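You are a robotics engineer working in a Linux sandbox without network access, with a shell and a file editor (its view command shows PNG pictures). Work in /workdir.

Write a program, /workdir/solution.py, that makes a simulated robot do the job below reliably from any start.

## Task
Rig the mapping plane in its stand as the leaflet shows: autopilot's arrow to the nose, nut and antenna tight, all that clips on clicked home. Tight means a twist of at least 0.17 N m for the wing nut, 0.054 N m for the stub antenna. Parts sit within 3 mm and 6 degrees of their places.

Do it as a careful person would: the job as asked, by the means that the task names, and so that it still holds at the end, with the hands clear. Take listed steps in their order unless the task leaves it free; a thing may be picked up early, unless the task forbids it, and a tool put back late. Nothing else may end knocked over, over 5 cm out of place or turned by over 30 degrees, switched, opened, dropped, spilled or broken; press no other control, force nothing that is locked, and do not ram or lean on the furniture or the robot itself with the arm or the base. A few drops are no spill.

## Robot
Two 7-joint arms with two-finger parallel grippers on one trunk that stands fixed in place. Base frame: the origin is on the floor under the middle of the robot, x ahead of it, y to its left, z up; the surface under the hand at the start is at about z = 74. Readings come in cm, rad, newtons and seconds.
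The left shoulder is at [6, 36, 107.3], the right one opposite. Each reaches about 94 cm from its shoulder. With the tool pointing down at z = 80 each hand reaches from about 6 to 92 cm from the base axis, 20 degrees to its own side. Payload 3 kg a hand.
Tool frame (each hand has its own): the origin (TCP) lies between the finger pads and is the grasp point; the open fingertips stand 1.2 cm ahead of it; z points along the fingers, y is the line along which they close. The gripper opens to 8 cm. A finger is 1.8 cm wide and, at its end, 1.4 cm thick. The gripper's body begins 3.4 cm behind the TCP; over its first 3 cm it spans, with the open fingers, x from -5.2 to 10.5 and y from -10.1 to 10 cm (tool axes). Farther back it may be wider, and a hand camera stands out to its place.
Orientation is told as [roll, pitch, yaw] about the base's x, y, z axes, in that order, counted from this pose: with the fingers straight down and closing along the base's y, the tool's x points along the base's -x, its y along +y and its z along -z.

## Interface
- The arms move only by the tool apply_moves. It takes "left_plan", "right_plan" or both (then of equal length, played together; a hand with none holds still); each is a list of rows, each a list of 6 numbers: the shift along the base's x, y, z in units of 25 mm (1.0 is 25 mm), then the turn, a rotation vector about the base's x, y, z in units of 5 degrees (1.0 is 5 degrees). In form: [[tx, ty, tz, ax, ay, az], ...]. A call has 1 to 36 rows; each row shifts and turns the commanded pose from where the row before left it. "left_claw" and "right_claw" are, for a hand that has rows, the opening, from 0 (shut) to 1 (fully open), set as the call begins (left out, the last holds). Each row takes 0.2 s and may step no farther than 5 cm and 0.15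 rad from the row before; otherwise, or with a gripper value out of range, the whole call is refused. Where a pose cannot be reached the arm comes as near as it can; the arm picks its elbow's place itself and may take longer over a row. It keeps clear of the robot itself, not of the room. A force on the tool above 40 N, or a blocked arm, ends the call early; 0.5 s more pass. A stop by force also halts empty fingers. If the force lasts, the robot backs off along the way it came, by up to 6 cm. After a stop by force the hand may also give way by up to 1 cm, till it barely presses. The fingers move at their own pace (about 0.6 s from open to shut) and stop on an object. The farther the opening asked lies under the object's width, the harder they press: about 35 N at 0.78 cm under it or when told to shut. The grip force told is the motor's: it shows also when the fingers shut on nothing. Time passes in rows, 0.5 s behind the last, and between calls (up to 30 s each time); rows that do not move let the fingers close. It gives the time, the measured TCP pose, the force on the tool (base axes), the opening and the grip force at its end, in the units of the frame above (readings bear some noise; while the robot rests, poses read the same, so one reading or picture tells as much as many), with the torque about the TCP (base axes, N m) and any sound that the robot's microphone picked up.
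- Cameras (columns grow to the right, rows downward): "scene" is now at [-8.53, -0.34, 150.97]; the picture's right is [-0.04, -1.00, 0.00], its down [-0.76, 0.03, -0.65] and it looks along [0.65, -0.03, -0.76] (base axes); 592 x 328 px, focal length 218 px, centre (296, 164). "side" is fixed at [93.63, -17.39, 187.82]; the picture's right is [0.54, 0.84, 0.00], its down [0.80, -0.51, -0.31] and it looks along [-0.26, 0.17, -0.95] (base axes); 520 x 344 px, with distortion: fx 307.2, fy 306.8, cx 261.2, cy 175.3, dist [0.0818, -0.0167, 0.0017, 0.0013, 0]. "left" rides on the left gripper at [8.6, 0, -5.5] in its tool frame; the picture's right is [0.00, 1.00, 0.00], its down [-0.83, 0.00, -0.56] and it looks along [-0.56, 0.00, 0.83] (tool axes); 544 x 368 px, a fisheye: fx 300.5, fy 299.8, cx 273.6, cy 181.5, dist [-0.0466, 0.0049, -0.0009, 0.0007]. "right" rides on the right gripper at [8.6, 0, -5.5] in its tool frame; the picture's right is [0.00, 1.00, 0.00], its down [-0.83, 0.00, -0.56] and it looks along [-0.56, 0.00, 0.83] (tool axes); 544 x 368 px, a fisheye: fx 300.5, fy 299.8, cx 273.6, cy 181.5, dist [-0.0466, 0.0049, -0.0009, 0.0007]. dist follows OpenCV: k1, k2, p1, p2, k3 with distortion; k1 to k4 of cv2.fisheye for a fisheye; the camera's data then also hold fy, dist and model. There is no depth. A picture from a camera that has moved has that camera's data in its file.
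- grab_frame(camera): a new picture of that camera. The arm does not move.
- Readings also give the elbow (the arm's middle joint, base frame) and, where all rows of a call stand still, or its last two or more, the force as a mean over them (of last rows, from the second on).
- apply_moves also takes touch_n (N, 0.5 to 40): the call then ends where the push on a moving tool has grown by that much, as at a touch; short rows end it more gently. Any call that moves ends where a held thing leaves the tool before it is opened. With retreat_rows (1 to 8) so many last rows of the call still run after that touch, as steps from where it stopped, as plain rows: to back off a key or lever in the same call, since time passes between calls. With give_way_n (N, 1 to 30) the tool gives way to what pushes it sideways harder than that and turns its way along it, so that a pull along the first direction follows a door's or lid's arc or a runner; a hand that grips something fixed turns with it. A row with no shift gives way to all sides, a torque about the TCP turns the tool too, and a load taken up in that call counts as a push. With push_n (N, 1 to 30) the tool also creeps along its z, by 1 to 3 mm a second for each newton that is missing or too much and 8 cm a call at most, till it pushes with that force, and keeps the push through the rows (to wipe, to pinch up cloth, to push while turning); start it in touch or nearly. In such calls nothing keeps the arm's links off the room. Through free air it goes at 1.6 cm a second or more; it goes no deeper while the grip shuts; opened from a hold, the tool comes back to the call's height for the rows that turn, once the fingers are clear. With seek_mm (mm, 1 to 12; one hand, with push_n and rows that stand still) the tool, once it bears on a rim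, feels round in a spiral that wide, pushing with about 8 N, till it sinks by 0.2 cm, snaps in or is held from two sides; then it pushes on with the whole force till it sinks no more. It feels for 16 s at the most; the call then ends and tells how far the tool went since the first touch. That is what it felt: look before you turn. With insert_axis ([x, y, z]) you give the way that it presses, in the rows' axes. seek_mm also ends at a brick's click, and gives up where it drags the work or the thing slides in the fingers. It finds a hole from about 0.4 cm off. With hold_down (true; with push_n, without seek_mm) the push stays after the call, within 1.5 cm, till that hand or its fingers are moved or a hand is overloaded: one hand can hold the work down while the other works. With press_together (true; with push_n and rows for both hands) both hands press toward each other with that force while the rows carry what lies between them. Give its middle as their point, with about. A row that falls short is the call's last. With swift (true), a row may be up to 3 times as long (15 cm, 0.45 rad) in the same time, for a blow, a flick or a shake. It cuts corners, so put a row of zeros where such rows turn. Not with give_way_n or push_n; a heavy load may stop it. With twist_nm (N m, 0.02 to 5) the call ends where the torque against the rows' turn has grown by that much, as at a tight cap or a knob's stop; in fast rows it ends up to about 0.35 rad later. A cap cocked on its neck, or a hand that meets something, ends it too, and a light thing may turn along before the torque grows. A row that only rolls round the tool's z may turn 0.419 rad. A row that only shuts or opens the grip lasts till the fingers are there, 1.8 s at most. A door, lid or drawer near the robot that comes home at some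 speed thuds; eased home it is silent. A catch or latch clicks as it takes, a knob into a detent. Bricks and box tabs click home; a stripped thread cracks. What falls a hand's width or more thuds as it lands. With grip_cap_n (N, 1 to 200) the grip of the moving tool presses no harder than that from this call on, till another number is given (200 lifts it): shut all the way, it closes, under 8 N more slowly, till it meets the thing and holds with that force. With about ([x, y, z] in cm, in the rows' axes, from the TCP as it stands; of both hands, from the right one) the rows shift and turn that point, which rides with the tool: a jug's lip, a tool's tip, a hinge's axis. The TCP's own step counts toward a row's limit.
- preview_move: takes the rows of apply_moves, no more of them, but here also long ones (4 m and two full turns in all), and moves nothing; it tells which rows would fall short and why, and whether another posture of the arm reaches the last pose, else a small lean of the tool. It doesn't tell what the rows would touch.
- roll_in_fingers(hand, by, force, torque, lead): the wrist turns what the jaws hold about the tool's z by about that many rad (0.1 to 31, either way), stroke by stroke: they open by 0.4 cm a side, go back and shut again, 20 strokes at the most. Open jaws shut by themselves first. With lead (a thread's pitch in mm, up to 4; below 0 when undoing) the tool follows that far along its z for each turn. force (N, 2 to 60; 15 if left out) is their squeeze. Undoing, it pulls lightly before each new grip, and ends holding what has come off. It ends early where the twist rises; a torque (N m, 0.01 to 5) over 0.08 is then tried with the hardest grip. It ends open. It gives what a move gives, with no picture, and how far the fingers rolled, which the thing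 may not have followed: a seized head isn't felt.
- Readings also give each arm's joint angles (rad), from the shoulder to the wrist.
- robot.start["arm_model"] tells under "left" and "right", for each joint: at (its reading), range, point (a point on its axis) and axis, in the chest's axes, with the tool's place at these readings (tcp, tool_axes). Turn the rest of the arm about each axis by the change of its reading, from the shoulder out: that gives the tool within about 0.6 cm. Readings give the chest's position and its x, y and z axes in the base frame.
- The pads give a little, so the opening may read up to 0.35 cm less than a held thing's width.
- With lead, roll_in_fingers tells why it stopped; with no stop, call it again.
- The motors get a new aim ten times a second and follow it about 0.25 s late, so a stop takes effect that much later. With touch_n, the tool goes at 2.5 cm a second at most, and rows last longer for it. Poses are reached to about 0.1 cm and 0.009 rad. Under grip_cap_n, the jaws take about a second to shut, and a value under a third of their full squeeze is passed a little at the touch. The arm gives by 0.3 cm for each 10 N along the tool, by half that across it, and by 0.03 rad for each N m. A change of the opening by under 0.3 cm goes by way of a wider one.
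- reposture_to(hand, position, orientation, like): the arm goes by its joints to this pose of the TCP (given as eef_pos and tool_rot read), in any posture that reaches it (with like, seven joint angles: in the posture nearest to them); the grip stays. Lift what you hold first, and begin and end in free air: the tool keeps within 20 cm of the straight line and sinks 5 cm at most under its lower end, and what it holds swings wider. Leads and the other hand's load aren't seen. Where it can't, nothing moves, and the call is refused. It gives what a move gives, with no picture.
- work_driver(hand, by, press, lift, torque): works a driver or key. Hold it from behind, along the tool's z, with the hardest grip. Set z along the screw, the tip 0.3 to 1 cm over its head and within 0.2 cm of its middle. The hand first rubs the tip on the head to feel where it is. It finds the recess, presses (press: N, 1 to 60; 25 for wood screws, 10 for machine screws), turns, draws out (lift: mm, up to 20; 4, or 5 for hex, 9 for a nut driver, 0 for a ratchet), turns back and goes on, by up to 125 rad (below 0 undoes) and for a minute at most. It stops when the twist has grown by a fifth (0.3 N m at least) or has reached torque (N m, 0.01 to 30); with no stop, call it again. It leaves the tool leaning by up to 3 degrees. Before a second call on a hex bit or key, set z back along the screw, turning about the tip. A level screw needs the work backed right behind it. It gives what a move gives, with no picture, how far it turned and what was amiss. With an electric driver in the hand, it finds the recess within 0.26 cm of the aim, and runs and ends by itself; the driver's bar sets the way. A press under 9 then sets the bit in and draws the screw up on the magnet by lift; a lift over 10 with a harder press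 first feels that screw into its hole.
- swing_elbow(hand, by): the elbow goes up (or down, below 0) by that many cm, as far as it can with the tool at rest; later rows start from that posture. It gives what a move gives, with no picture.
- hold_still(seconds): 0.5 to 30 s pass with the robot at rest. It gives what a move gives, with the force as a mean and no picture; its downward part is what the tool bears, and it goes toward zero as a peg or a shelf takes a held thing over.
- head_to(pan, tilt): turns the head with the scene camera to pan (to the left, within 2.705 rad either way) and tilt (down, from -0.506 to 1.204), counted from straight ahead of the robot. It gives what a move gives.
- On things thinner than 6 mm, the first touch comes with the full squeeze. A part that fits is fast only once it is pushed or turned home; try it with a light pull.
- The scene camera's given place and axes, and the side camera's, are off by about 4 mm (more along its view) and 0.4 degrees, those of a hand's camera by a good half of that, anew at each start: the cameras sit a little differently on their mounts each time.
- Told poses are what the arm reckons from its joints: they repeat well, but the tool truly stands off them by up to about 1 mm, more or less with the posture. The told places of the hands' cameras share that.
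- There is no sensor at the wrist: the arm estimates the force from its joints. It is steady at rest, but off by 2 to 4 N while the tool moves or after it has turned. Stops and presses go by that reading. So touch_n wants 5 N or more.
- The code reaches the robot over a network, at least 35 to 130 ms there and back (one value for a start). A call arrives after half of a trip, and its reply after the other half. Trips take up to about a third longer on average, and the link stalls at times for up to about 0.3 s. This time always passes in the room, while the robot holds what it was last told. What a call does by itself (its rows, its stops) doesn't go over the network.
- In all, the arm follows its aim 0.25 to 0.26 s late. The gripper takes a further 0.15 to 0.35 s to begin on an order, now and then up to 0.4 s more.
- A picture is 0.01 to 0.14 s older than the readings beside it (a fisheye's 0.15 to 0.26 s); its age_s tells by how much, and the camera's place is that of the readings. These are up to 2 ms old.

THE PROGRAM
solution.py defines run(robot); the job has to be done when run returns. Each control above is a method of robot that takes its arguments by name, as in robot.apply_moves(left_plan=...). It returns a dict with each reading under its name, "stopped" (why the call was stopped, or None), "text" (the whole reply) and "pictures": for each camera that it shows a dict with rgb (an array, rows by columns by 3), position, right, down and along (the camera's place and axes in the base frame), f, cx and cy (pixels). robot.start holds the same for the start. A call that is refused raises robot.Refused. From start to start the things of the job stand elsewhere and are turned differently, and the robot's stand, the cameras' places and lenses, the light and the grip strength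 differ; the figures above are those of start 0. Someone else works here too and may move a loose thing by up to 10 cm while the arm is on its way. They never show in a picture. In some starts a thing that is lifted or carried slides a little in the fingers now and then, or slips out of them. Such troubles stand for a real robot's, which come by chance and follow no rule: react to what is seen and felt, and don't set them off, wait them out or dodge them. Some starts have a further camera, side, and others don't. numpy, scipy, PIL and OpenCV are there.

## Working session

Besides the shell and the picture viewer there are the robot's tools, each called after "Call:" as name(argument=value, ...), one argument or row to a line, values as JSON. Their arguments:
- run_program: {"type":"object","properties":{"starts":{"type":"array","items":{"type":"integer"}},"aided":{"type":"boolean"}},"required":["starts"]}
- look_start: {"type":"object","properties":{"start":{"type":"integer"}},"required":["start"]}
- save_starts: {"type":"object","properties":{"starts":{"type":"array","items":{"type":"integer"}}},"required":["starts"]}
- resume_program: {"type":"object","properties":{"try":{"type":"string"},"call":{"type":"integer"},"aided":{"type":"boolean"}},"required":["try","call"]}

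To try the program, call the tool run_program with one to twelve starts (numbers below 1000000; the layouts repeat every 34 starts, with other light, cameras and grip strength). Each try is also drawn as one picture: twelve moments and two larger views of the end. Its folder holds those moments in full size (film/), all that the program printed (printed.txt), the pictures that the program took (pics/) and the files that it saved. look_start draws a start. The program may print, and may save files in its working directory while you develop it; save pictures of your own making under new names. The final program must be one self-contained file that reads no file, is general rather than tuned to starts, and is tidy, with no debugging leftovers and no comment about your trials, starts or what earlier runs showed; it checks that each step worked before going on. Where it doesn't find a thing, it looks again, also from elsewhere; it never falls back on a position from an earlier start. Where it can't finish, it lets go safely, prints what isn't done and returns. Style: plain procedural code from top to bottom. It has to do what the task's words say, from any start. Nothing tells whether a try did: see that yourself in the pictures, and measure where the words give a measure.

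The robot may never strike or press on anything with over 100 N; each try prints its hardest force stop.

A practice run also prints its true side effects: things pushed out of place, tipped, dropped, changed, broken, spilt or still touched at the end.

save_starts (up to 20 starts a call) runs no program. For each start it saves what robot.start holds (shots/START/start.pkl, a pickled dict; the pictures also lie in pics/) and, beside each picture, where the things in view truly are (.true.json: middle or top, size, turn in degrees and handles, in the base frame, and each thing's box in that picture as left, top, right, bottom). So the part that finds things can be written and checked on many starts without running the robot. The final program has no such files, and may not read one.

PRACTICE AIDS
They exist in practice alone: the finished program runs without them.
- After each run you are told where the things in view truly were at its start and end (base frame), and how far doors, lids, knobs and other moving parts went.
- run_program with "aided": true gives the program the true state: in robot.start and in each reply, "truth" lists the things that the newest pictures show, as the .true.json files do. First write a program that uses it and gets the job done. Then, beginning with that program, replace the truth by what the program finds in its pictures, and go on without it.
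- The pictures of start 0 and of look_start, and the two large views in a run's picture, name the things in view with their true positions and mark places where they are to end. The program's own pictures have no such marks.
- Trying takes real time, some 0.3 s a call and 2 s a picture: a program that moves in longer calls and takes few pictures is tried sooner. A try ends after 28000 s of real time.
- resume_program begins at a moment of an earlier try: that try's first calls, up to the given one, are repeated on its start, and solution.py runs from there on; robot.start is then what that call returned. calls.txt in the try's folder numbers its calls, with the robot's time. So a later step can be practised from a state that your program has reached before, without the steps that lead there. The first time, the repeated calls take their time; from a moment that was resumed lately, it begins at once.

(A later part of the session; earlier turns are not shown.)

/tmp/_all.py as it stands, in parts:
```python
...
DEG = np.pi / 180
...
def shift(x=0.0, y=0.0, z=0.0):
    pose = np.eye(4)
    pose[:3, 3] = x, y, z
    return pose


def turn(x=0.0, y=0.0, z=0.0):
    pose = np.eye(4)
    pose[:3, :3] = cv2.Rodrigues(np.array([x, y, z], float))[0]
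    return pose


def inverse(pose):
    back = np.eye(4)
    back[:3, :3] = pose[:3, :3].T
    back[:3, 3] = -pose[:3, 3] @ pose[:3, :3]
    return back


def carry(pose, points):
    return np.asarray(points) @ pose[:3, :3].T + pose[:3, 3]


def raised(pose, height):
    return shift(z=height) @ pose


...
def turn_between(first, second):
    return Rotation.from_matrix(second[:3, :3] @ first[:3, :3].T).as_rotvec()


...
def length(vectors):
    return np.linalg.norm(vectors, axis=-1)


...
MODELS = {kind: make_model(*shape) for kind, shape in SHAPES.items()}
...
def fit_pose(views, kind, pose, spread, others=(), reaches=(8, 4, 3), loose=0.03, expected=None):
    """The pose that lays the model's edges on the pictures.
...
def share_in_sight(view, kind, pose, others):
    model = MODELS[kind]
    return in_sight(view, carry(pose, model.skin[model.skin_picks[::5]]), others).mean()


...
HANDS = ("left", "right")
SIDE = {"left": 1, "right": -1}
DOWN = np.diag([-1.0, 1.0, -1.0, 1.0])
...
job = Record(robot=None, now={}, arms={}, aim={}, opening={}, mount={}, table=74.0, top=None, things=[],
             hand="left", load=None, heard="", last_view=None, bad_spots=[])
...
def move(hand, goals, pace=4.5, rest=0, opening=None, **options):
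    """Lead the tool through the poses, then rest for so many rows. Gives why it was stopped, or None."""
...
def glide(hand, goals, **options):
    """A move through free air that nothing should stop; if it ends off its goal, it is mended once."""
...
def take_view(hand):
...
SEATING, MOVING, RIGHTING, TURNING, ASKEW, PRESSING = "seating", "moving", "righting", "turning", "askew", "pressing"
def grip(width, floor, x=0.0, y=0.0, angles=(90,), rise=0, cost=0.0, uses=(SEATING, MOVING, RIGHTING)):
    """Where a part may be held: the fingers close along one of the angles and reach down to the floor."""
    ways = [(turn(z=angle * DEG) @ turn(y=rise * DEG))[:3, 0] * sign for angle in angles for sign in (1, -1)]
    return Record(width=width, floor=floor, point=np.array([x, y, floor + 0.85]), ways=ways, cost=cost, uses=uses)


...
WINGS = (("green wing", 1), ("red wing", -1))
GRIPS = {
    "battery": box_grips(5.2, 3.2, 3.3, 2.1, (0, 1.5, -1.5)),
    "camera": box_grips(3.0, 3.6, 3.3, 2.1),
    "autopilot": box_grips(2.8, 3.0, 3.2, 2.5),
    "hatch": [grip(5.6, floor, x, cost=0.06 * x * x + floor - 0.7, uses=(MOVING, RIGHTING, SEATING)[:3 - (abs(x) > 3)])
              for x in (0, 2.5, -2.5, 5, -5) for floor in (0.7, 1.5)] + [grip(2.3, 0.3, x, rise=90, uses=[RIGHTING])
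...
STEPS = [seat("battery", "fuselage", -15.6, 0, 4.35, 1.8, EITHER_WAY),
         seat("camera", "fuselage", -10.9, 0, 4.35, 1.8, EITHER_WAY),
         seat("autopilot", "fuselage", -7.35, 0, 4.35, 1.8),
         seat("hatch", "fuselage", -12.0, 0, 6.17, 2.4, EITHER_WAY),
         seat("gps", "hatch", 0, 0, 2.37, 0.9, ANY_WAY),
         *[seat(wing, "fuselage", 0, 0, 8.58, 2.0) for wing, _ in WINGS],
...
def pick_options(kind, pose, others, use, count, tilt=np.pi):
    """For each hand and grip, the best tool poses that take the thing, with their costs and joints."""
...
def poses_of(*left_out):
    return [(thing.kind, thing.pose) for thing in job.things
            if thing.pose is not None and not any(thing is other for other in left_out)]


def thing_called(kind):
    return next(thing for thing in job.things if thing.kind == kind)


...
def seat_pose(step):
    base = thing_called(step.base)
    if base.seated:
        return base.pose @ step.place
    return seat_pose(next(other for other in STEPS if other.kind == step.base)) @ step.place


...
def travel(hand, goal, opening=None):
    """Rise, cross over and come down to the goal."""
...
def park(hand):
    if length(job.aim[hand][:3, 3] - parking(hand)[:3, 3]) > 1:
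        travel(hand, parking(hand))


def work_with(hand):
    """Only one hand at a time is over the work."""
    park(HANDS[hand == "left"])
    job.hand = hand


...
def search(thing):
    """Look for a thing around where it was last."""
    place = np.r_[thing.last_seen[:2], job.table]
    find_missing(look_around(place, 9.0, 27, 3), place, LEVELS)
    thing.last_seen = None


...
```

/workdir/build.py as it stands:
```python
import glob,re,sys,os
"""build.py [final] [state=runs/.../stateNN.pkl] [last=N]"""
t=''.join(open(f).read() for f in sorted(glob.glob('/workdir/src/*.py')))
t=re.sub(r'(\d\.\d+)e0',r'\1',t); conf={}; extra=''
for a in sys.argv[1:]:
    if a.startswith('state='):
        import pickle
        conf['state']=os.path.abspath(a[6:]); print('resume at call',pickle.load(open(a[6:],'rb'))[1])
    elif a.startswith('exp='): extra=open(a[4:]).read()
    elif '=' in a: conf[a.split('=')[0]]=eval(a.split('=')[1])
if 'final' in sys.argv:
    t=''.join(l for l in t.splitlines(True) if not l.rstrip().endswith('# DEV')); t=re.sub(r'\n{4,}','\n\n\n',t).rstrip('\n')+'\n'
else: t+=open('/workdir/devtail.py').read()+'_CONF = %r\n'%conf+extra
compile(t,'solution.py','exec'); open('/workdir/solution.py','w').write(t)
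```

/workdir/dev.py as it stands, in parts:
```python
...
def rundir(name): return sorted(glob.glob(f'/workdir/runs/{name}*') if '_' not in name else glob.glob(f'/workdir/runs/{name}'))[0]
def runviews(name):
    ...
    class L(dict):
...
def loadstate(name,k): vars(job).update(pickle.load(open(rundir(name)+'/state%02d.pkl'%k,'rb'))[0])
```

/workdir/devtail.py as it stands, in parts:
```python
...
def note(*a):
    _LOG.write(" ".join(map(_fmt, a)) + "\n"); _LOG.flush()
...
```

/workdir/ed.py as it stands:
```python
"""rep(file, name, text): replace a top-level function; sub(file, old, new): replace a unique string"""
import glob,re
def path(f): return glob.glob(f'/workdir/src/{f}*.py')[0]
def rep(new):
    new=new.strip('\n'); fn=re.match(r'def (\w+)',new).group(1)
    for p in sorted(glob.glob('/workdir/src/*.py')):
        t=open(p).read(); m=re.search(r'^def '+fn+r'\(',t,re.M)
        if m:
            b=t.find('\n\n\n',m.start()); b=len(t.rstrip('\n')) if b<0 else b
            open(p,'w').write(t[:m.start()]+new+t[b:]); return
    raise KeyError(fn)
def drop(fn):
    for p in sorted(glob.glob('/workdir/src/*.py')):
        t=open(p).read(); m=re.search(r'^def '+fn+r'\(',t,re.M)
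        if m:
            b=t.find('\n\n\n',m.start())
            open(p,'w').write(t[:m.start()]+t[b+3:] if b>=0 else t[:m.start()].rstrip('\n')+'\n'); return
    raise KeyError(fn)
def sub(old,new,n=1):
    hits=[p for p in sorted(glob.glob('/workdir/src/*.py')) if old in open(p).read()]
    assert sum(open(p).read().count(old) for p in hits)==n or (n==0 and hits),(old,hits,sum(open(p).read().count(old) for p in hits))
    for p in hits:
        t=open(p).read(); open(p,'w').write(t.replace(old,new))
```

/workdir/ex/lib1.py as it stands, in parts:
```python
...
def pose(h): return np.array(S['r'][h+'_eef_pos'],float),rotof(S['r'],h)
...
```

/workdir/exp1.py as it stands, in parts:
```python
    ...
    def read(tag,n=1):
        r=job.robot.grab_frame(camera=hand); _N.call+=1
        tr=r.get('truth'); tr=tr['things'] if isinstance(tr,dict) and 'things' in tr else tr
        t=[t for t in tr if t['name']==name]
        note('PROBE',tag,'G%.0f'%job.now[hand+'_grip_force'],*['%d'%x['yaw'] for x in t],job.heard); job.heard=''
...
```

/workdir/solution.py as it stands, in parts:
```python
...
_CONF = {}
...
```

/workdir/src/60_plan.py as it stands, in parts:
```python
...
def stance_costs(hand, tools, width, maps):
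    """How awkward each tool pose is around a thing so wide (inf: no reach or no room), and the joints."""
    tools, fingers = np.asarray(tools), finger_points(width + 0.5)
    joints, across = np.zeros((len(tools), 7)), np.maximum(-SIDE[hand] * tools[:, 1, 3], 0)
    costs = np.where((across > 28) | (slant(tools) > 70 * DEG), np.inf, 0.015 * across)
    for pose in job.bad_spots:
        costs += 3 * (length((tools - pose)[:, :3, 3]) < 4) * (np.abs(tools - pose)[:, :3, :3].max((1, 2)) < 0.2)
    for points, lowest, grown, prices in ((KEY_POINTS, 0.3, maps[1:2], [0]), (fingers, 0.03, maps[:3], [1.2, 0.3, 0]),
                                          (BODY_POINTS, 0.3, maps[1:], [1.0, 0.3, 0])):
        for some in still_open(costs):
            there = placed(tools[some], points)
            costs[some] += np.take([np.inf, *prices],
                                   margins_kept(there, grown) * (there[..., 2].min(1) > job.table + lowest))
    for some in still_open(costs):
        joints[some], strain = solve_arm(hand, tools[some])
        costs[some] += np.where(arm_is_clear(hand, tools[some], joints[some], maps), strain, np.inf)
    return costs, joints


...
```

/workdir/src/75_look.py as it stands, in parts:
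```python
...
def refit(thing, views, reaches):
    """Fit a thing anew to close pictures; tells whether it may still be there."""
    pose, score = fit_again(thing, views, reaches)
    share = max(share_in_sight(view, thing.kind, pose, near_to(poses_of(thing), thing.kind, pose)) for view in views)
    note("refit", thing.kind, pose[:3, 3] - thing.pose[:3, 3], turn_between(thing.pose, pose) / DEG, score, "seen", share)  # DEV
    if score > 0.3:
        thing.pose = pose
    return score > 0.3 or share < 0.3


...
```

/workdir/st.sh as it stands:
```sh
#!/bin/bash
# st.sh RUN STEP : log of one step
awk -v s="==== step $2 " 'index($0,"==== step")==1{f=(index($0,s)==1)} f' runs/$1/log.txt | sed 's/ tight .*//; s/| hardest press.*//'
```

```bash
cd /workdir && for s in 1 3 4; do echo == $s; grep -E "^(examined (green|red)|pick (green|red)|set down.*unsure True|TROUBLE|in hand (green|red).*\] 0\.[0-4])" runs/014_start$s/log.txt | sed 's/ ((.*//; s/ tight.*//; s/ cost [-0-9.]*//' | cut -c1-125; done
```

```text
== 1
TROUBLE the battery is not where it was
TROUBLE test drop
set down share 1 leaning 0.00 unsure True
set down share 1 leaning 0.00 unsure True
TROUBLE test drop
set down share 1 leaning 0.00 unsure True
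TROUBLE the hatch slipped out
pick green wing left [-0.60 9.20 2.25] w 2.30  tilt 4.11 to [60.59 -4.95 82.66] lean 4.13 0.07
TROUBLE test drop
examined green wing 0.86 [52.93 16.92 75.09] up [0.00 0.00 1.00]
pick green wing left [-0.60 9.20 2.25] w 2.30  tilt 0.05 to [60.59 -4.95 82.66] lean 0.09 0.07
TROUBLE test drop
examined green wing 0.86 [54.23 20.83 75.09] up [0.00 0.00 1.00]
pick green wing left [-0.60 9.20 2.25] w 2.30  tilt 0.03 to [60.59 -4.95 82.66] lean 0.14 0.07
TROUBLE the servo is not where it was
pick green wing left [-0.60 9.20 2.25] w 2.30  tilt 0.14 to [60.59 -4.95 82.66] lean 0.25 0.07
pick red wing right [-0.60 -9.20 2.25] w 2.30  tilt 5.05 to [60.51 -5.04 82.59] lean 5.13 0.05
TROUBLE test drop
examined red wing 0.81 [53.38 -25.93 75.03] up [0.00 0.00 1.00]
pick red wing right [-0.60 -9.20 2.25] w 2.30  tilt 8.00 to [60.51 -5.04 82.59] lean 0.16 0.05
TROUBLE the red wing slipped out
examined red wing 0.81 [53.35 -26.00 75.00] up [0.00 0.00 1.00]
pick red wing right [-0.60 -9.20 2.25] w 2.30  tilt 8.00 to [60.51 -5.04 82.59] lean 0.20 0.05
TROUBLE test drop
examined red wing 0.79 [53.97 -32.25 75.31] up [0.04 0.00 1.00]
pick red wing left [-0.60 -9.20 2.25] w 2.30  tilt 8.00 to [60.51 -5.04 82.59] lean 2.50 0.05
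== 3
pick green wing left [-0.60 9.20 2.25] w 2.30  tilt 16.32 to [55.48 0.12 82.51] lean 3.29 0.23
TROUBLE test drop
examined green wing 0.85 [49.67 25.01 75.78] up [0.28 -0.00 -0.96]
pick green wing left [0.20 26.30 0.25] w 6.95  tilt 33.76 to [36.21 45.96 73.52] lean 163.75 80.21
in hand green wing wide [0.15 -0.02 -0.01] [3.84 -0.89 -3.10] 0.64
set down share 0 leaning 81.17 unsure True
examined green wing 0.85 [42.82 56.44 74.97] up [-0.00 -0.00 1.00]
pick green wing left [-0.60 9.20 2.25] w 2.30  tilt 8.00 to [55.48 0.12 82.51] lean 0.07 0.23
TROUBLE test drop
examined green wing 0.86 [49.04 30.13 76.42] up [0.39 0.01 -0.92]
TROUBLE the servo is not where it was
pick green wing left [0.20 26.30 0.25] w 6.95  tilt 46.03 to [35.97 45.56 73.53] lean 178.24 71.62
in hand green wing wide [0.00 0.01 0.02] [-0.21 -0.22 -0.29] 0.41
set down share 0 leaning 71.62 unsure True
examined green wing 0.84 [43.78 57.50 74.97] up [0.00 -0.00 1.00]
pick green wing left [-0.60 9.20 2.25] w 2.30  tilt 8.00 to [55.48 0.12 82.51] lean 0.15 0.23
pick red wing right [-0.60 -9.20 2.25] w 2.30  tilt 8.72 to [55.54 -0.04 82.54] lean 3.51 0.24
TROUBLE test drop
examined red wing 0.77 [47.65 -26.58 75.75] up [0.23 -0.00 -0.97]
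pick red wing right [0.20 -26.30 0.25] w 6.95  tilt 47.51 to [90.03 -39.56 73.53] lean 166.51 71.62
TROUBLE the fingers did not get around the red wing
examined red wing 0.77 [47.66 -26.51 75.73] up [0.23 -0.00 -0.97]
pick red wing right [0.20 -26.30 0.25] w 6.95  tilt 38.01 to [89.79 -39.96 73.52] lean 166.87 80.21
set down share 0 leaning 82.37 unsure True
examined red wing 0.78 [82.40 -53.10 75.14] up [-0.00 -0.00 1.00]
pick red wing right [-0.60 -9.20 2.25] w 2.30  tilt 8.00 to [55.54 -0.04 82.54] lean 0.04 0.24
TROUBLE test drop
examined red wing 0.76 [44.79 -29.67 76.34] up [0.24 -0.09 -0.97]
pick red wing right [0.20 -26.30 0.25] w 6.95  tilt 55.17 to [90.25 -39.18 73.56] lean 165.34 63.03
set down share 0 leaning 63.03 unsure True
examined red wing 0.78 [82.49 -52.29 75.08] up [0.00 -0.00 1.00]
pick red wing right [-0.60 -9.20 2.25] w 2.30  tilt 8.00 to [55.54 -0.04 82.54] lean 0.02 0.24
== 4
pick green wing left [-0.60 9.20 2.25] w 2.30  tilt 8.01 to [60.44 -0.05 82.64] lean 0.61 0.32
TROUBLE test drop
examined green wing 0.77 [73.11 20.08 75.78] up [-0.18 -0.01 0.98]
pick green wing left [-0.60 9.20 2.25] w 2.30  tilt 8.02 to [60.44 -0.05 82.64] lean 10.63 0.32
TROUBLE stopped in row 7 (left hand): the held thing left the tool; the commanded pose is now the measured one
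examined green wing 0.82 [72.76 19.32 76.23] up [0.34 -0.02 0.94]
pick green wing left [-0.60 9.20 2.25] w 2.30  tilt 8.10 to [60.44 -0.05 82.64] lean 19.93 0.32
pick red wing right [-0.60 -9.20 2.25] w 2.30  tilt 1.29 to [60.41 0.07 82.66] lean 1.35 0.25
TROUBLE test drop
examined red wing 0.84 [70.29 -19.65 75.86] up [0.00 0.06 1.00]
pick red wing right [-0.60 -16.50 2.15] w 1.90  tilt 3.60 to [60.41 0.07 82.66] lean 3.61 0.25
TROUBLE test drop
examined red wing 0.78 [75.92 -27.74 75.69] up [0.00 -0.04 1.00]
pick red wing right [-0.60 -9.20 2.25] w 2.30  tilt 2.45 to [60.41 0.07 82.66] lean 2.45 0.25
TROUBLE the winglet is not where it was
pick red wing right [-0.60 -9.20 2.25] w 2.30  tilt 2.99 to [60.41 0.07 82.66] lean 3.01 0.25
```

```bash
cd /workdir && cat > wy.py <<'E'
from dev import *
for d in sorted(glob.glob('runs/%s*'%sys.argv[1])):
    if not os.path.exists(d+'/state15.pkl') or not os.path.exists(d+'/state09.pkl'): continue
    n=os.path.basename(d); L=open(d+'/log.txt').read(); print(n[9:].ljust(4),end='')
    for w,st,ks in (('green wing',5,(10,12,14)),('red wing',6,(11,13,15))):
        seg=L.split('==== step %d '%st)[1].split('==== step')[0]
        print(' |',re.findall(r'sits \[.*?\] \[\S+ \S+ (\S+)\]',seg)[-1].rjust(5),end=':')
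        for k in ks:
            loadstate(n,k); R=inverse(thing_called('fuselage').pose)@thing_called(w).pose
            print(' %5.2f'%(np.arctan2(R[1,0],R[0,0])/DEG),end='')
        print(' x %5.2f %5.2f'%tuple(carry(R,np.array([(0,14,0),(0,26.6,0)])*(1 if st==5 else -1))[:,0]),end='')
    print()
E
python wy.py 014; python wy.py 013
```

```text
119  | -0.10:  0.14  0.01  0.17 x  0.05  0.01 |  0.39: -0.03  0.11 -0.00 x -0.10 -0.10
129  |  0.12: -0.22  0.02 -0.03 x -0.08 -0.07 |  0.17:  0.19  0.45  0.68 x  0.25  0.40
39   | -0.01:  0.25  0.47  0.64 x -0.15 -0.29 |  0.02:  0.03  0.44  0.49 x  0.20  0.31
44   |  0.03: -0.24 -0.34 -0.02 x  0.27  0.28 | -0.08:  0.52  0.86  0.84 x  0.24  0.42
48   |  0.09: -0.01  0.06  0.15 x -0.11 -0.14 | -0.01: -0.19 -0.03  0.37 x  0.14  0.23
50   | -0.00: -0.16 -0.02 -0.25 x  0.05  0.10 |  0.06:  0.47  0.37  0.27 x  0.15  0.21
55   | -0.12: -0.36 -0.17 -0.41 x  0.14  0.23 |  0.30:  0.48  0.57  0.30 x -0.01  0.05
62   | -0.23: -0.08 -0.01  0.18 x -0.10 -0.14 | -0.04:  0.97  1.04  1.09 x  0.16  0.40
170  | -0.19: -0.20 -0.15 -0.02 x -0.04 -0.04 | -0.03:  0.69  0.98  0.77 x  0.17  0.34
36   | -0.03: -0.21 -0.67 -0.19 x  0.09  0.13 |  0.08: -0.37 -0.21 -0.24 x  0.11  0.05
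45   |  0.04: -0.13 -0.09 -0.08 x  0.10  0.12 | -0.14: -0.03  0.02  0.25 x  0.12  0.17
49   |  0.11:  0.18  0.18  0.14 x -0.05 -0.09 |  0.05:  0.51  0.48  0.56 x  0.12  0.24
53   | -0.00: -0.20 -0.25 -0.32 x  0.02  0.09 |  0.01:  0.02  0.17  0.03 x  0.23  0.24
57   | -0.04:  0.18  0.58  0.31 x -0.26 -0.33 | -0.04:  0.56  0.39  0.58 x  0.10  0.23
58   |  0.12:  0.02  0.07 -0.10 x  0.07  0.09 |  0.06:  0.52  0.57  0.73 x  0.10  0.26
64   | -0.09:  0.38  0.56  0.53 x  0.01 -0.10 |  0.33:  1.16  1.27  1.15 x  0.14  0.39
86   |  0.25:  0.14  0.27  0.02 x  0.10  0.10 | -0.02:  0.10  0.35  0.25 x  0.20  0.26
88   |  0.04: -0.90 -0.78 -1.09 x  0.39  0.63 | -0.02: -0.55 -0.56 -0.89 x -0.09 -0.28
95   |  0.12:  0.62  0.63 -0.08 x  0.01  0.03 |  0.08:  0.95  1.05  1.11 x  0.23  0.47
```

```bash
cd /workdir && cat > wy2.py <<'E'
from dev import *
for n in sys.argv[1:]:
    L=open(rundir(n)+'/log.txt').read(); loadstate(n,7); V=runviews(n); F=thing_called('fuselage').pose
    for w,st in (('green wing',5),('red wing',6)):
        print(n,w,end=': ')
        for k in range(st,12):
            seg=L.split('==== step %d '%k)[1].split('==== step')[0]; print('|%d'%k,end=' ')
            for m in re.finditer(r'view (\d+)|^(touch|seek)',seg,re.M):
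                if m[2]: print(m[2][0].upper(),end=' '); continue
                v=V[int(m[1])]; P=seat_pose(STEPS[st]); oth=[(a,b) for a,b in v.things if b is not None and a!=w]
                if k==st and m.start()<seg.rindex('touch ['): continue
                if share_in_sight(v,w,P,oth)<0.55 or length(v.pose[:3,3]-carry(P,MODELS[w].middle))>26: continue
                f=fit_pose([v],w,P,[.3,.3,.1,.003,.003,.05],oth,(8,5,3))
                print('%.1f'%(turn_between(P,f)[2]/DEG),end=' ')
        print()
E
python wy2.py 014_start62 014_start44 013_start88 013_start95 013_start64
```

```text
014_start62 green wing: |5 T -0.1 |6 T |7 -0.1 T -0.0 |8 -0.2 -0.3 T |9 -0.3 -0.3 T -0.3 |10 T |11 -0.2 -0.2 T -0.2 
014_start62 red wing: |6 T -0.0 |7 -0.1 -0.0 T -0.1 |8 0.1 T |9 T |10 0.9 0.8 T 0.8 |11 0.7 T 
014_start44 green wing: |5 T 0.3 |6 T |7 0.3 0.3 T 0.1 |8 -0.1 -0.0 T -0.3 |9 -0.2 -0.3 T -0.3 |10 T |11 -0.2 -0.4 T -0.3 
014_start44 red wing: |6 T -0.1 |7 0.1 0.1 T 0.2 |8 0.2 0.2 T 0.7 |9 T |10 0.5 0.5 T 0.5 |11 T 
013_start88 green wing: |5 T -0.0 |6 T |7 -0.0 -0.1 T -0.1 |8 T |9 -0.9 -0.8 T -0.9 |10 T |11 -0.6 -0.6 T -0.7 
013_start88 red wing: |6 T -0.0 |7 0.1 0.0 T 0.1 |8 0.1 T -0.4 |9 T |10 -0.7 -0.6 T -0.5 |11 T 
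013_start95 green wing: |5 T 0.0 |6 T |7 0.4 0.4 T 0.4 |8 0.0 -0.0 T -0.1 |9 -0.1 -0.0 T S 0.4 |10 T |11 0.5 0.4 T 0.4 
013_start95 red wing: |6 T 0.1 |7 0.1 0.1 T 0.2 |8 -0.3 T 0.3 |9 T S |10 0.8 0.8 T 0.7 |11 T 
013_start64 green wing: |5 T 0.1 |6 T |7 0.2 0.3 T -0.1 |8 -0.3 -0.2 T 0.3 |9 0.4 0.4 T 0.4 |10 T |11 0.4 0.4 T 0.5 
013_start64 red wing: |6 T 0.3 |7 0.4 0.4 T -0.0 |8 0.1 0.1 T 1.1 |9 T |10 1.1 1.0 T 1.1 |11 T 
```

```bash
cd /workdir && for r in 014_start62 013_start88; do ./st.sh $r 8 | sed -n '/^touch/,$p' | cut -c1-210; echo; done
```

```text
touch [0.05 0.00 0.46]
  #383 728s l roll_in_fingers by=31 force=22 torque=0.21 lead=0.8 [65.44 -4.96 86.33] F [-0.2 -0.5 -1.3] w 3.84 G0 | fingers rolled: 16.406 strokes: 6
  #384 729s l 3 [65.41 -5.00 86.03] F [-0.4 -0.1 -2.1] w 3.84 G0
  #385 788s l roll_in_fingers by=31 force=22 torque=0.21 lead=0.8 [65.47 -4.97 85.87] F [0.4 0.0 -2.4] w 3.81 G0 | fingers rolled: 15.882 strokes: 6
  #386 790s l 3 [65.40 -4.95 86.07] F [0.6 -0.1 -2.4] w 3.81 G0
  #387 824s l roll_in_fingers by=31 force=22 torque=0.21 lead=0.8 [65.50 -5.00 85.98] F [-0.2 0.0 -1.6] w 3.77 G0 | fingers rolled: 5.445 strokes: 4 stopped: the twist at the wrist rose to the torque asked for
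  #388 827s l 14 [65.51 -4.95 86.16] F [-0.5 0.5 -3.8] w 3.77 G0
  #389 830s l 7 grip_cap_n=30 claw=0.0 [65.51 -4.97 86.15] F [-0.4 1.8 -3.4] w 2.41 G20
  #390 833s l 14 [65.52 -4.96 86.17] F [-1.5 0.4 -0.2] w 2.41 G20
  #391 834s l 2 grip_cap_n=200 claw=0.43 [65.54 -4.96 86.17] F [-0.5 0.3 -2.3] w 3.40 G0
  #392 846s l roll_in_fingers by=31 force=22 torque=0.21 lead=0.8 [65.57 -4.96 86.17] F [-0.9 0.5 -1.5] w 3.77 G0 | fingers rolled: 0.035 strokes: 2 stopped: the twist at the wrist rose to the torque asked for
  #393 847s l 2 grip_cap_n=200 claw=0.41 [65.57 -4.96 86.17] F [-0.9 0.3 -1.9] w 3.26 G0
  #394 849s l 5 [65.55 -4.90 93.22] F [-0.6 0.3 -1.8] w 3.26 G0
  view 110
refit fuselage [0.10 -0.05 0.01] [0.01 -0.03 -0.22] 0.71 seen 0.30
sits [-0.01 -0.01 -0.07] [0.69 -1.20 -0.72] (0.93 0.85) 

touch [0.04 0.07 0.52]
  #351 675s l roll_in_fingers by=31 force=22 torque=0.21 lead=0.8 [70.44 -4.89 86.24] F [0.3 -1.1 -0.3] w 3.86 G0 | fingers rolled: 17.453 strokes: 7
  #352 676s l 3 [70.54 -5.00 86.00] F [-0.1 -0.4 0.5] w 3.86 G0
  #353 736s l roll_in_fingers by=31 force=22 torque=0.21 lead=0.8 [70.47 -4.88 85.80] F [-0.5 -2.5 1.2] w 3.83 G0 | fingers rolled: 15.708 strokes: 6
  #354 737s l 3 [70.56 -4.96 86.07] F [0.1 -0.7 1.6] w 3.83 G0
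  #355 771s l roll_in_fingers by=31 force=22 torque=0.21 lead=0.8 [70.57 -4.87 86.03] F [-1.7 0.0 1.2] w 3.89 G0 | fingers rolled: 4.555 strokes: 4 stopped: the twist at the wrist rose to the torque asked for
  #356 774s l 10 [70.56 -4.98 86.06] F [-2.0 -2.0 0.5] w 3.89 G0
  #357 776s l 7 grip_cap_n=30 claw=0.0 [70.55 -4.99 86.05] F [-2.0 -2.7 -0.3] w 2.44 G21
  #358 780s l 14 [70.54 -4.98 86.06] F [-0.1 0.6 0.9] w 2.44 G21
  #359 781s l 2 grip_cap_n=200 claw=0.43 [70.54 -4.98 86.06] F [-0.2 0.5 0.8] w 3.45 G0
  #360 793s l roll_in_fingers by=31 force=22 torque=0.21 lead=0.8 [70.54 -4.96 86.04] F [-2.1 0.7 0.9] w 3.89 G0 | fingers rolled: 0.035 strokes: 2 stopped: the twist at the wrist rose to the torque asked for
  #361 794s l 2 grip_cap_n=200 claw=0.41 [70.53 -4.96 86.03] F [-2.2 0.5 0.8] w 3.19 G0
  #362 796s l 5 [70.52 -5.01 93.05] F [-0.4 -0.4 0.0] w 3.19 G0
  view 101
refit fuselage [0.09 -0.06 0.03] [-0.00 -0.01 -0.09] 0.75 seen 0.28
sits [0.02 0.05 -0.03] [1.67 -1.26 0.72] (0.94 0.87) 
```

```bash
cd /workdir && python - <<'E'
from ed import *
sub('''    return score > 0.3 or share < 0.3''','''    return score > (0.08 if thing.doubted else 0.18) or share < 0.3''')
sub('costs += 3 * (length((tools - pose)[:, :3, 3]) < 4) *','costs += 3 * (length((tools - pose)[:, :2, 3]) < 3) *')
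E
cat > exp4.py <<'E'
_CONF['steps']=[5,6,7,8]
_wb=would_be_shut_in
def would_be_shut_in(part, number): return part.step in _CONF['steps'] and _wb(part,number)
_sd=screw_down; _c2=call; _OBS=Record(h=None)
def _obs(h,w,tag):
    ld=job.load; job.load=None; lv=job.last_view; v=take_view(h); job.load=ld; job.last_view=lv
    t=thing_called(w); f=fit_pose([v],w,t.pose,[.3,.3,.1,.003,.003,.05],poses_of(t),(8,5,3))
    s=1 if w[0]=='g' else -1; d=carry(f,np.array([(0,2*s,0),(0,26*s,0)]))-carry(t.pose,np.array([(0,2*s,0),(0,26*s,0)]))
    note('YAW',tag,w,turn_between(t.pose,f)[2]/DEG,d[:,0],d[:,2])
def call(control,**a):
    r=_c2(control,**a)
    if _OBS.h: _obs(_OBS.h,'green wing' if _OBS.h=='left' else 'red wing',control[:4])
    return r
def screw_down(step):
    o=HANDS[job.hand=='left']; F=thing_called('fuselage').pose
    ld=job.load; job.load=None
    travel(o,shift(F[0,3]-6,F[1,3]+SIDE[o]*36,97)@turn(z=-SIDE[o]*60*DEG)@turn(y=-8*DEG)@DOWN); job.load=ld
    _OBS.h=o; _obs(o,'green wing' if o=='left' else 'red wing','first')
    try: _sd(step)
    finally: _OBS.h=None
    job.load=None; park(o); job.load=ld
_pi=put_in
def put_in(step,part,plan):
    _pi(step,part,plan)
    if step.kind!='nut': return
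    for w,s in WINGS:
        t=thing_called(w); hold=grip(1.9,1.3,-0.6,s*26.57); old=GRIPS[w]; GRIPS[w]=[hold]
        o=pick_options(w,t.pose,poses_of(t),MOVING,1)[0]; GRIPS[w]=old; h=o.hand; T=o.tools[0]; work_with(h)
        travel(h,raised(T,12),3.5); _obs(h,w,'before')
        glide(h,[raised(T,2),T],pace=1.5); move(h,[],rest=3,opening=0)
        for dx in (.1,.2,.3,.4): move(h,[shift(dx*(1 if _START%2 else -1))@T],pace=.05,rest=3)
        move(h,[],rest=3,opening=3.5); glide(h,[raised(T,12)],rest=1); _obs(h,w,'after')
E
python build.py exp=exp4.py
```

```text
(no output)
```

Call:
run_program(
  starts=[62,44,64,88,57,39],
)

```text
start 62: the program ran to its end; ended at 404 s after 162 calls; force stops 0; side effects: none; picture: runs/015_start62/film.png
truly, at the start (base frame, cm): plane battery middle [48.2, 14.5, 75.7], turned -21.0 degrees; mapping camera middle [58.6, 23.0, 75.7], turned 64.0 degrees; autopilot middle [42.4, 26.2, 75.6], turned -157.0 degrees; red-banded wing middle [67.7, -54.6, 76.2], turned -60.0 degrees; wing servo middle [69.8, 25.1, 75.4], turned -120.0 degrees; green-banded wing middle [61.2, 39.8, 76.7], turned 160.0 degrees; wing servo middle [54.4, 1.6, 75.4], turned -105.0 degrees; wing clamp middle [76.7, 10.9, 74.4], turned -73.0 degrees; tailplane middle [84.6, -22.0, 74.4], turned 94.0 degrees; bay hatch middle [86.5, 36.0, 75.6], turned -107.0 degrees; gps puck middle [55.3, 7.1, 74.7], turned 56.0 degrees; wing nut middle [77.1, 24.5, 74.7], turned 112.0 degrees; tail fin middle [76.7, -14.0, 78.1], turned 97.0 degrees; stub antenna middle [74.9, -28.1, 77.0], turned 89.0 degrees; motor pod middle [53.6, -18.7, 75.7], turned -71.0 degrees; motor pod middle [46.9, -32.6, 75.7], turned -82.0 degrees
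truly, at the end (base frame, cm): plane battery middle [48.2, 14.5, 75.7], turned -21.0 degrees; mapping camera middle [58.6, 23.0, 75.7], turned 64.0 degrees; autopilot middle [42.4, 26.2, 75.6], turned -157.0 degrees; red-banded wing middle [65.4, -19.2, 83.7], turned -90.0 degrees; wing servo middle [69.8, 25.1, 75.4], turned -120.0 degrees; green-banded wing middle [65.5, 9.2, 83.7], turned -90.0 degrees; wing servo middle [54.4, 1.6, 75.4], turned -105.0 degrees; wing clamp middle [65.5, -5.0, 84.2], turned -90.0 degrees; tailplane middle [84.6, -22.0, 74.4], turned 94.0 degrees; bay hatch middle [86.5, 36.0, 75.6], turned -107.0 degrees; gps puck middle [55.3, 7.1, 74.7], turned 56.0 degrees; wing nut middle [65.4, -5.0, 85.3], turned 67.0 degrees; tail fin middle [76.7, -14.0, 78.1], turned 97.0 degrees; stub antenna middle [74.9, -28.1, 77.0], turned 89.0 degrees; motor pod middle [53.6, -18.7, 75.7], turned -71.0 degrees; motor pod middle [46.9, -32.6, 75.7], turned -82.0 degrees
The plane is rigged.

start 44: the program ran to its end; ended at 402 s after 163 calls; force stops 0; side effects: none; picture: runs/015_start44/film.png
truly, at the start (base frame, cm): plane battery middle [42.8, 21.4, 75.7], turned 10.0 degrees; mapping camera middle [40.2, 30.2, 75.7], turned 63.0 degrees; autopilot middle [33.0, 35.2, 75.6], turned 15.0 degrees; red-banded wing middle [56.5, -40.3, 76.6], turned -6.0 degrees; wing servo middle [28.0, 21.3, 75.4], turned -46.0 degrees; green-banded wing middle [54.3, 54.3, 76.4], turned -165.0 degrees; wing servo middle [70.6, 35.4, 75.4], turned -174.0 degrees; wing clamp middle [58.3, 29.7, 74.4], turned 153.0 degrees; tailplane middle [75.7, -26.8, 74.4], turned -159.0 degrees; bay hatch middle [60.5, 17.3, 75.6],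 turned -92.0 degrees; gps puck middle [37.9, 12.2, 74.7], turned -126.0 degrees; wing nut middle [68.9, 26.8, 74.7], turned -31.0 degrees; tail fin middle [53.9, -26.5, 78.1], turned -159.0 degrees; stub antenna middle [63.7, -4.3, 77.0], turned -134.0 degrees; motor pod middle [41.8, -8.1, 75.7], turned 117.0 degrees; motor pod middle [41.4, -24.8, 75.7], turned -148.0 degrees
truly, at the end (base frame, cm): plane battery middle [42.8, 21.4, 75.7], turned 10.0 degrees; mapping camera middle [40.2, 30.2, 75.7], turned 63.0 degrees; autopilot middle [33.0, 35.2, 75.6], turned 15.0 degrees; red-banded wing middle [50.4, -9.2, 83.7], turned -90.0 degrees; wing servo middle [28.0, 21.3, 75.4], turned -46.0 degrees; green-banded wing middle [50.5, 19.3, 83.7], turned -90.0 degrees; wing servo middle [70.6, 35.4, 75.4], turned -174.0 degrees; wing clamp middle [50.4, 5.0, 84.2], turned 90.0 degrees; tailplane middle [75.7, -26.8, 74.4], turned -159.0 degrees; bay hatch middle [60.5, 17.3, 75.6], turned -92.0 degrees; gps puck middle [37.9, 12.2, 74.7], turned -126.0 degrees; wing nut middle [50.4, 5.0, 85.3], turned -115.0 degrees; tail fin middle [53.9, -26.5, 78.1], turned -159.0 degrees; stub antenna middle [63.7, -4.3, 77.0], turned -134.0 degrees; motor pod middle [41.8, -8.1, 75.7], turned 117.0 degrees; motor pod middle [41.4, -24.8, 75.7], turned -148.0 degrees
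The plane is rigged.

start 64: the program ran to its end; ended at 509 s after 208 calls; force stops 0; side effects: none; picture: runs/015_start64/film.png
truly, at the start (base frame, cm): plane battery middle [47.9, 14.6, 75.7], turned -92.0 degrees; mapping camera middle [37.7, 13.3, 75.7], turned -3.0 degrees; autopilot middle [48.6, 41.1, 75.6], turned 75.0 degrees; red-banded wing middle [53.8, -44.0, 76.7], turned -2.0 degrees; wing servo middle [47.0, -9.9, 75.4], turned 106.0 degrees; green-banded wing middle [57.5, 32.3, 76.7], turned -1.0 degrees; wing servo middle [37.2, 20.3, 75.4], turned 100.0 degrees; wing clamp middle [48.5, 5.7, 74.4], turned 112.0 degrees; tailplane middle [86.0, -36.4, 74.4], turned -168.0 degrees; bay hatch middle [78.6, 10.3, 75.6], turned 13.0 degrees; gps puck middle [39.7, 29.0, 74.7], turned 36.0 degrees; wing nut middle [70.8, 5.8, 74.8], turned -11.0 degrees; tail fin middle [54.1, -59.3, 78.1], turned 175.0 degrees; stub antenna middle [77.2, -19.9, 77.0], turned 61.0 degrees; motor pod middle [50.5, -18.1, 75.7], turned 174.0 degrees; motor pod middle [47.0, -30.6, 75.7], turned -90.0 degrees
truly, at the end (base frame, cm): plane battery middle [47.9, 14.6, 75.7], turned -92.0 degrees; mapping camera middle [37.7, 13.3, 75.7], turned -3.0 degrees; autopilot middle [48.6, 41.1, 75.6], turned 75.0 degrees; red-banded wing middle [60.5, -19.3, 83.7], turned -90.0 degrees; wing servo middle [47.0, -9.9, 75.4], turned 106.0 degrees; green-banded wing middle [60.6, 9.2, 83.7], turned -90.0 degrees; wing servo middle [37.2, 20.3, 75.4], turned 100.0 degrees; wing clamp middle [60.5, -5.0, 84.2], turned 90.0 degrees; tailplane middle [86.0, -36.4, 74.4], turned -168.0 degrees; bay hatch middle [78.6, 10.3, 75.6], turned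 13.0 degrees; gps puck middle [39.7, 29.0, 74.7], turned 36.0 degrees; wing nut middle [60.5, -5.0, 85.3], turned -71.0 degrees; tail fin middle [54.1, -59.3, 78.1], turned 175.0 degrees; stub antenna middle [77.2, -19.9, 77.0], turned 61.0 degrees; motor pod middle [50.5, -18.1, 75.7], turned 174.0 degrees; motor pod middle [47.0, -30.6, 75.7], turned -90.0 degrees
The plane is rigged.

start 88: the program ran to its end; ended at 427 s after 174 calls; force stops 0; side effects: none; picture: runs/015_start88/film.png
truly, at the start (base frame, cm): plane battery middle [58.6, 4.8, 75.7], turned 19.0 degrees; mapping camera middle [56.6, 20.6, 75.7], turned 23.0 degrees; autopilot middle [77.9, 20.0, 75.6], turned 47.0 degrees; red-banded wing middle [63.0, -53.6, 75.1], turned 160.0 degrees; wing servo middle [64.2, -19.5, 75.4], turned -37.0 degrees; green-banded wing middle [57.1, 45.4, 76.2], turned -114.0 degrees; wing servo middle [50.8, 2.7, 75.4], turned 100.0 degrees; wing clamp middle [87.6, 15.7, 74.4], turned -21.0 degrees; tailplane middle [91.0, -37.5, 74.4], turned -91.0 degrees; bay hatch middle [86.0, 34.0, 75.6], turned -42.0 degrees; gps puck middle [48.6, 9.8, 74.7], turned -46.0 degrees; wing nut middle [63.9, 12.6, 74.7], turned -120.0 degrees; tail fin middle [65.5, -35.0, 78.1], turned -30.0 degrees; stub antenna middle [88.2, -17.4, 77.0], turned 119.0 degrees; motor pod middle [53.5, -18.7, 75.7], turned -74.0 degrees; motor pod middle [52.1, -32.0, 75.7], turned -89.0 degrees
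truly, at the end (base frame, cm): plane battery middle [58.6, 4.8, 75.7], turned 19.0 degrees; mapping camera middle [56.6, 20.6, 75.7], turned 23.0 degrees; autopilot middle [77.9, 20.0, 75.6], turned 47.0 degrees; red-banded wing middle [70.6, -19.3, 83.7], turned -90.0 degrees; wing servo middle [64.2, -19.5, 75.4], turned -37.0 degrees; green-banded wing middle [70.5, 9.2, 83.7], turned -90.0 degrees; wing servo middle [50.8, 2.7, 75.4], turned 100.0 degrees; wing clamp middle [70.5, -5.0, 84.2], turned 90.0 degrees; tailplane middle [91.0, -37.5, 74.4], turned -91.0 degrees; bay hatch middle [86.0, 34.0, 75.6], turned -42.0 degrees; gps puck middle [48.6, 9.8, 74.7], turned -46.0 degrees; wing nut middle [70.5, -5.0, 85.3], turned 154.0 degrees; tail fin middle [65.5, -35.0, 78.1], turned -30.0 degrees; stub antenna middle [88.2, -17.4, 77.0], turned 119.0 degrees; motor pod middle [53.5, -18.7, 75.7], turned -74.0 degrees; motor pod middle [52.1, -32.0, 75.7], turned -89.0 degrees
The plane is rigged.

start 57: the program ran to its end; ended at 375 s after 144 calls; force stops 0; side effects: none; picture: runs/015_start57/film.png
truly, at the start (base frame, cm): plane battery middle [70.6, 18.7, 75.7], turned -27.0 degrees; mapping camera middle [45.3, 44.6, 75.7], turned 26.0 degrees; autopilot middle [45.9, 34.4, 75.6], turned 42.0 degrees; red-banded wing middle [68.1, -33.2, 76.0], turned 178.0 degrees; wing servo middle [47.6, 26.5, 75.4], turned -165.0 degrees; green-banded wing middle [74.5, 49.0, 76.1], turned 15.0 degrees; wing servo middle [41.2, 18.6, 75.4], turned 140.0 degrees; wing clamp middle [79.3, 47.9, 74.4], turned 11.0 degrees; tailplane middle [83.6, -8.6, 74.4], turned -100.0 degrees; bay hatch middle [54.7, 24.3, 75.6], turned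 174.0 degrees; gps puck middle [60.1, 45.6, 74.7], turned -91.0 degrees; wing nut middle [83.9, 21.8, 74.7], turned 145.0 degrees; tail fin middle [92.2, -19.0, 78.1], turned 162.0 degrees; stub antenna middle [61.1, -17.2, 77.0], turned 134.0 degrees; motor pod middle [50.7, -4.0, 75.7], turned -82.0 degrees; motor pod middle [50.4, -19.5, 75.7], turned -42.0 degrees
truly, at the end (base frame, cm): plane battery middle [70.6, 18.7, 75.7], turned -27.0 degrees; mapping camera middle [45.3, 44.6, 75.7], turned 26.0 degrees; autopilot middle [45.9, 34.4, 75.6], turned 42.0 degrees; red-banded wing middle [65.7, -4.2, 83.7], turned -89.0 degrees; wing servo middle [47.6, 26.5, 75.4], turned -165.0 degrees; green-banded wing middle [65.4, 24.3, 83.7], turned -89.0 degrees; wing servo middle [41.2, 18.6, 75.4], turned 140.0 degrees; wing clamp middle [65.5, 10.0, 84.2], turned -89.0 degrees; tailplane middle [83.6, -8.6, 74.4], turned -100.0 degrees; bay hatch middle [54.7, 24.3, 75.6], turned 174.0 degrees; gps puck middle [60.1, 45.6, 74.7], turned -91.0 degrees; wing nut middle [65.6, 10.0, 85.3], turned 46.0 degrees; tail fin middle [92.2, -19.0, 78.1], turned 162.0 degrees; stub antenna middle [61.1, -17.2, 77.0], turned 134.0 degrees; motor pod middle [50.7, -4.0, 75.7], turned -82.0 degrees; motor pod middle [50.4, -19.5, 75.7], turned -42.0 degrees
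The plane is rigged.

start 39: the program ran to its end; ended at 489 s after 200 calls; force stops 0; side effects: none; picture: runs/015_start39/film.png
truly, at the start (base frame, cm): plane battery middle [39.9, 30.3, 75.7], turned -53.0 degrees; mapping camera middle [34.0, 14.8, 75.7], turned -151.0 degrees; autopilot middle [36.4, 23.0, 75.6], turned 178.0 degrees; red-banded wing middle [45.1, -38.6, 76.0], turned -17.0 degrees; wing servo middle [54.9, 17.2, 75.4], turned 11.0 degrees; green-banded wing middle [42.2, 58.8, 76.0], turned -46.0 degrees; wing servo middle [55.0, 26.6, 75.4], turned -94.0 degrees; wing clamp middle [64.3, 17.2, 74.4], turned -146.0 degrees; tailplane middle [65.6, -29.8, 74.4], turned 81.0 degrees; bay hatch middle [64.8, 43.5, 75.6], turned -99.0 degrees; gps puck middle [42.4, 16.3, 74.7], turned -137.0 degrees; wing nut middle [42.5, 40.1, 74.7], turned 26.0 degrees; tail fin middle [81.0, -19.0, 78.1], turned -152.0 degrees; stub antenna middle [61.3, -3.0, 77.0], turned 8.0 degrees; motor pod middle [30.1, -8.2, 75.7], turned -116.0 degrees; motor pod middle [45.1, -17.6, 75.7], turned 131.0 degrees
truly, at the end (base frame, cm): plane battery middle [39.9, 30.3, 75.7], turned -53.0 degrees; mapping camera middle [34.0, 14.8, 75.7], turned -151.0 degrees; autopilot middle [36.4, 23.0, 75.6], turned 178.0 degrees; red-banded wing middle [50.6, -9.2, 83.7], turned -90.0 degrees; wing servo middle [54.9, 17.2, 75.4], turned 11.0 degrees; green-banded wing middle [50.5, 19.3, 83.7], turned -90.0 degrees; wing servo middle [55.0, 26.6, 75.4], turned -94.0 degrees; wing clamp middle [50.6, 5.1, 84.2], turned -90.0 degrees; tailplane middle [65.6, -29.8, 74.4], turned 81.0 degrees; bay hatch middle [64.8, 43.5, 75.6],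 turned -99.0 degrees; gps puck middle [42.4, 16.3, 74.7], turned -137.0 degrees; wing nut middle [50.6, 5.0, 85.3], turned -1.0 degrees; tail fin middle [81.0, -19.0, 78.1], turned -152.0 degrees; stub antenna middle [61.3, -3.0, 77.0], turned 8.0 degrees; motor pod middle [30.1, -8.2, 75.7], turned -116.0 degrees; motor pod middle [45.1, -17.6, 75.7], turned 131.0 degrees
The plane is rigged.
```

```bash
cd /workdir; for s in 62 44 64 88 57 39; do echo -n "$s: "; grep ^YAW runs/015_start$s/log.txt | awk '{printf "%s%s %s(%s ", substr($2,1,2), ($2=="before"||$2=="first")?"-"$3:"", $5, $7}'; echo; done; awk '/^YAW before/{f=1} f' runs/015_start88/log.txt | head -13 | cut -c1-120
```

```text
62: fi-red -0.04(-0.00] ro 0.04(0.00] ap 0.04(0.00] ro 0.14(0.11] ap 0.24(0.09] ro 0.40(0.21] ap 0.39(0.21] ap 0.40(0.21] ap 0.21(0.09] ap 0.40(0.18] ro 0.42(0.24] be-green -0.15(-0.00] af 0.23(-0.18] be-red 0.80(0.35] af 0.20(0.03] 
44: fi-red -0.09(-0.01] ro 0.09(0.03] ap 0.11(0.02] ro 0.16(0.10] ap 0.14(0.10] ro 0.52(0.23] ap 0.53(0.25] ap 0.14(-0.01] ap 0.14(0.06] ap 0.20(0.06] ro 0.34(0.15] be-green 0.04(0.01] af 0.34(-0.25] be-red 0.57(0.09] af 0.22(-0.05] 
64: fi-red 0.13(-0.04] ro 0.26(-0.01] ap 0.28(-0.01] ro 0.29(0.01] ap 0.29(0.01] ro 0.90(0.29] ap 0.90(0.29] ap 0.79(0.25] ap 0.31(0.04] ap 0.31(0.04] ro 0.58(0.23] be-green -0.34(0.21] af 0.06(0.04] be-red 1.06(0.41] af 0.40(0.07] 
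88: fi-red -0.30(-0.07] ro -0.16(-0.04] ap -0.18(-0.04] ro 0.72(0.36] ap 0.71(0.36] ro 1.00(0.50] ap 0.99(0.50] ap 0.65(0.37] ap 0.72(0.38] ap 0.64(0.35] ro 0.99(0.51] be-green 0.41(-0.17] af 0.58(-0.28] be-red 0.99(0.50] af 0.41(0.29] 
57: fi-red 0.07(0.08] ro 0.23(0.11] ap 0.23(0.10] ro 0.48(0.19] ap 0.48(0.20] ro 0.72(0.29] ap 0.70(0.29] ap 0.43(0.18] ap 0.53(0.21] ap 0.52(0.22] ro 0.41(0.16] be-green 0.14(-0.20] af 0.00(-0.03] be-red 0.28(0.22] af 0.86(0.48] 
39: fi-red -0.37(0.05] ro -0.17(-0.02] ap -0.17(-0.02] ro -0.14(0.03] ap -0.15(0.03] ro 0.08(0.17] ap 0.07(0.17] ap -0.01(0.12] ap -0.34(-0.05] ap -0.29(-0.03] ro -0.06(0.08] be-green 0.30(-0.08] af -0.15(0.25] be-red -0.19(-0.12] af 0.39(0.11] 
YAW before green wing 0.41 [0.00 -0.17] [0.02 -0.01]
  #153 389s l 9 [70.07 21.63 85.11] F [-3.5 -5.2 1.2] w 3.48 G0
  #154 391s l 3 claw=0.0 [70.07 21.65 85.11] F [-3.5 -4.8 1.0] w 1.83 G21
  #155 392s l 5 [70.01 21.70 85.16] F [-2.2 -4.5 0.8] w 1.83 G21
  #156 394s l 6 [69.98 21.71 85.18] F [0.1 -3.2 0.2] w 1.83 G21
  #157 396s l 5 [69.97 21.71 85.20] F [2.7 -3.6 -0.1] w 1.83 G21
  #158 397s l 6 [69.95 21.70 85.19] F [5.5 -4.1 0.2] w 1.83 G21
  #159 400s l 3 claw=0.44 [69.97 21.71 85.14] F [-3.6 -5.7 0.6] w 3.54 G0
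  #160 401s l 4 [70.03 21.68 97.20] F [-4.2 -3.7 -1.2] w 3.54 G0
  view 53
YAW after green wing 0.58 [-0.03 -0.28] [0.04 0.01]
  #162 405s l 15 [37.05 50.02 112.08] F [-1.4 -2.9 0.0] w 3.54 G0
  #163 409s r 18 claw=0.44 [69.61 -31.46 96.92] F [-0.1 0.6 -0.1] w 3.54 G0
```

```bash
cd /workdir && cat > wy3.py <<'E'
from dev import *
for s in sys.argv[2:]:
    n=sys.argv[1]+'_start'+s
    L=open(rundir(n)+'/log.txt').read(); loadstate(n,8); V=runviews(n); F=thing_called('fuselage').pose
    print(s,end=': '); F0=None
    for line,num,tag,w in re.findall(r'([^\n]*)\n  view (\d+)\nYAW (\w+) (\w+ wing)',L):
        if tag in('before','after'): continue
        v=V[int(num)]; oth=[(a,b) for a,b in v.things if b is not None]; out=[]
        for k in ('fuselage',w,'clamp'):
            P=thing_called(k).pose
            f=fit_pose([v],k,P,[.3,.3,.05,.002,.002,.05],[o for o in oth if o[0]!=k],(6,4,3)); out.append(turn_between(P,f)[2]/DEG)
        out=np.array(out); F0=out if F0 is None else F0
        z=re.search(r'(\d+\.\d+)\] F',line)
        if tag=='roll' or 'claw=0.4' in line: print(tag[0],z[1],'F%.1f W%.1f'%tuple((out-F0)[:2]),end=' | ')
    print()
E
python wy3.py 015 62 44 64 88 57 39
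```

```text
62: r 86.84 F-0.2 W0.1 | r 86.07 F-0.2 W0.2 | r 86.15 F-0.2 W0.4 | a 86.16 F-0.2 W0.4 | r 86.15 F-0.1 W0.5 | 
44: r 86.19 F0.0 W0.2 | r 86.11 F0.1 W0.3 | r 86.17 F0.1 W0.6 | a 86.22 F-0.3 W0.3 | r 86.21 F-0.1 W0.4 | 
64: r 86.18 F-0.4 W0.1 | r 86.00 F-0.3 W0.2 | r 86.14 F0.1 W0.8 | a 86.27 F-0.4 W0.2 | r 86.23 F-0.2 W0.5 | 
88: r 86.25 F-0.2 W0.1 | r 85.84 F-0.3 W1.0 | r 86.06 F0.2 W1.3 | a 86.13 F-0.1 W0.9 | r 86.07 F0.1 W1.3 | 
57: r 86.08 F-0.2 W0.2 | r 85.88 F-0.0 W0.4 | r 86.13 F-0.0 W0.7 | a 86.21 F-0.2 W0.5 | r 86.21 F-0.3 W0.3 | 
39: r 86.25 F-0.2 W0.2 | r 85.90 F-0.2 W0.2 | r 86.02 F0.1 W0.5 | a 86.17 F-0.3 W0.1 | r 86.18 F-0.1 W0.3 | 
```

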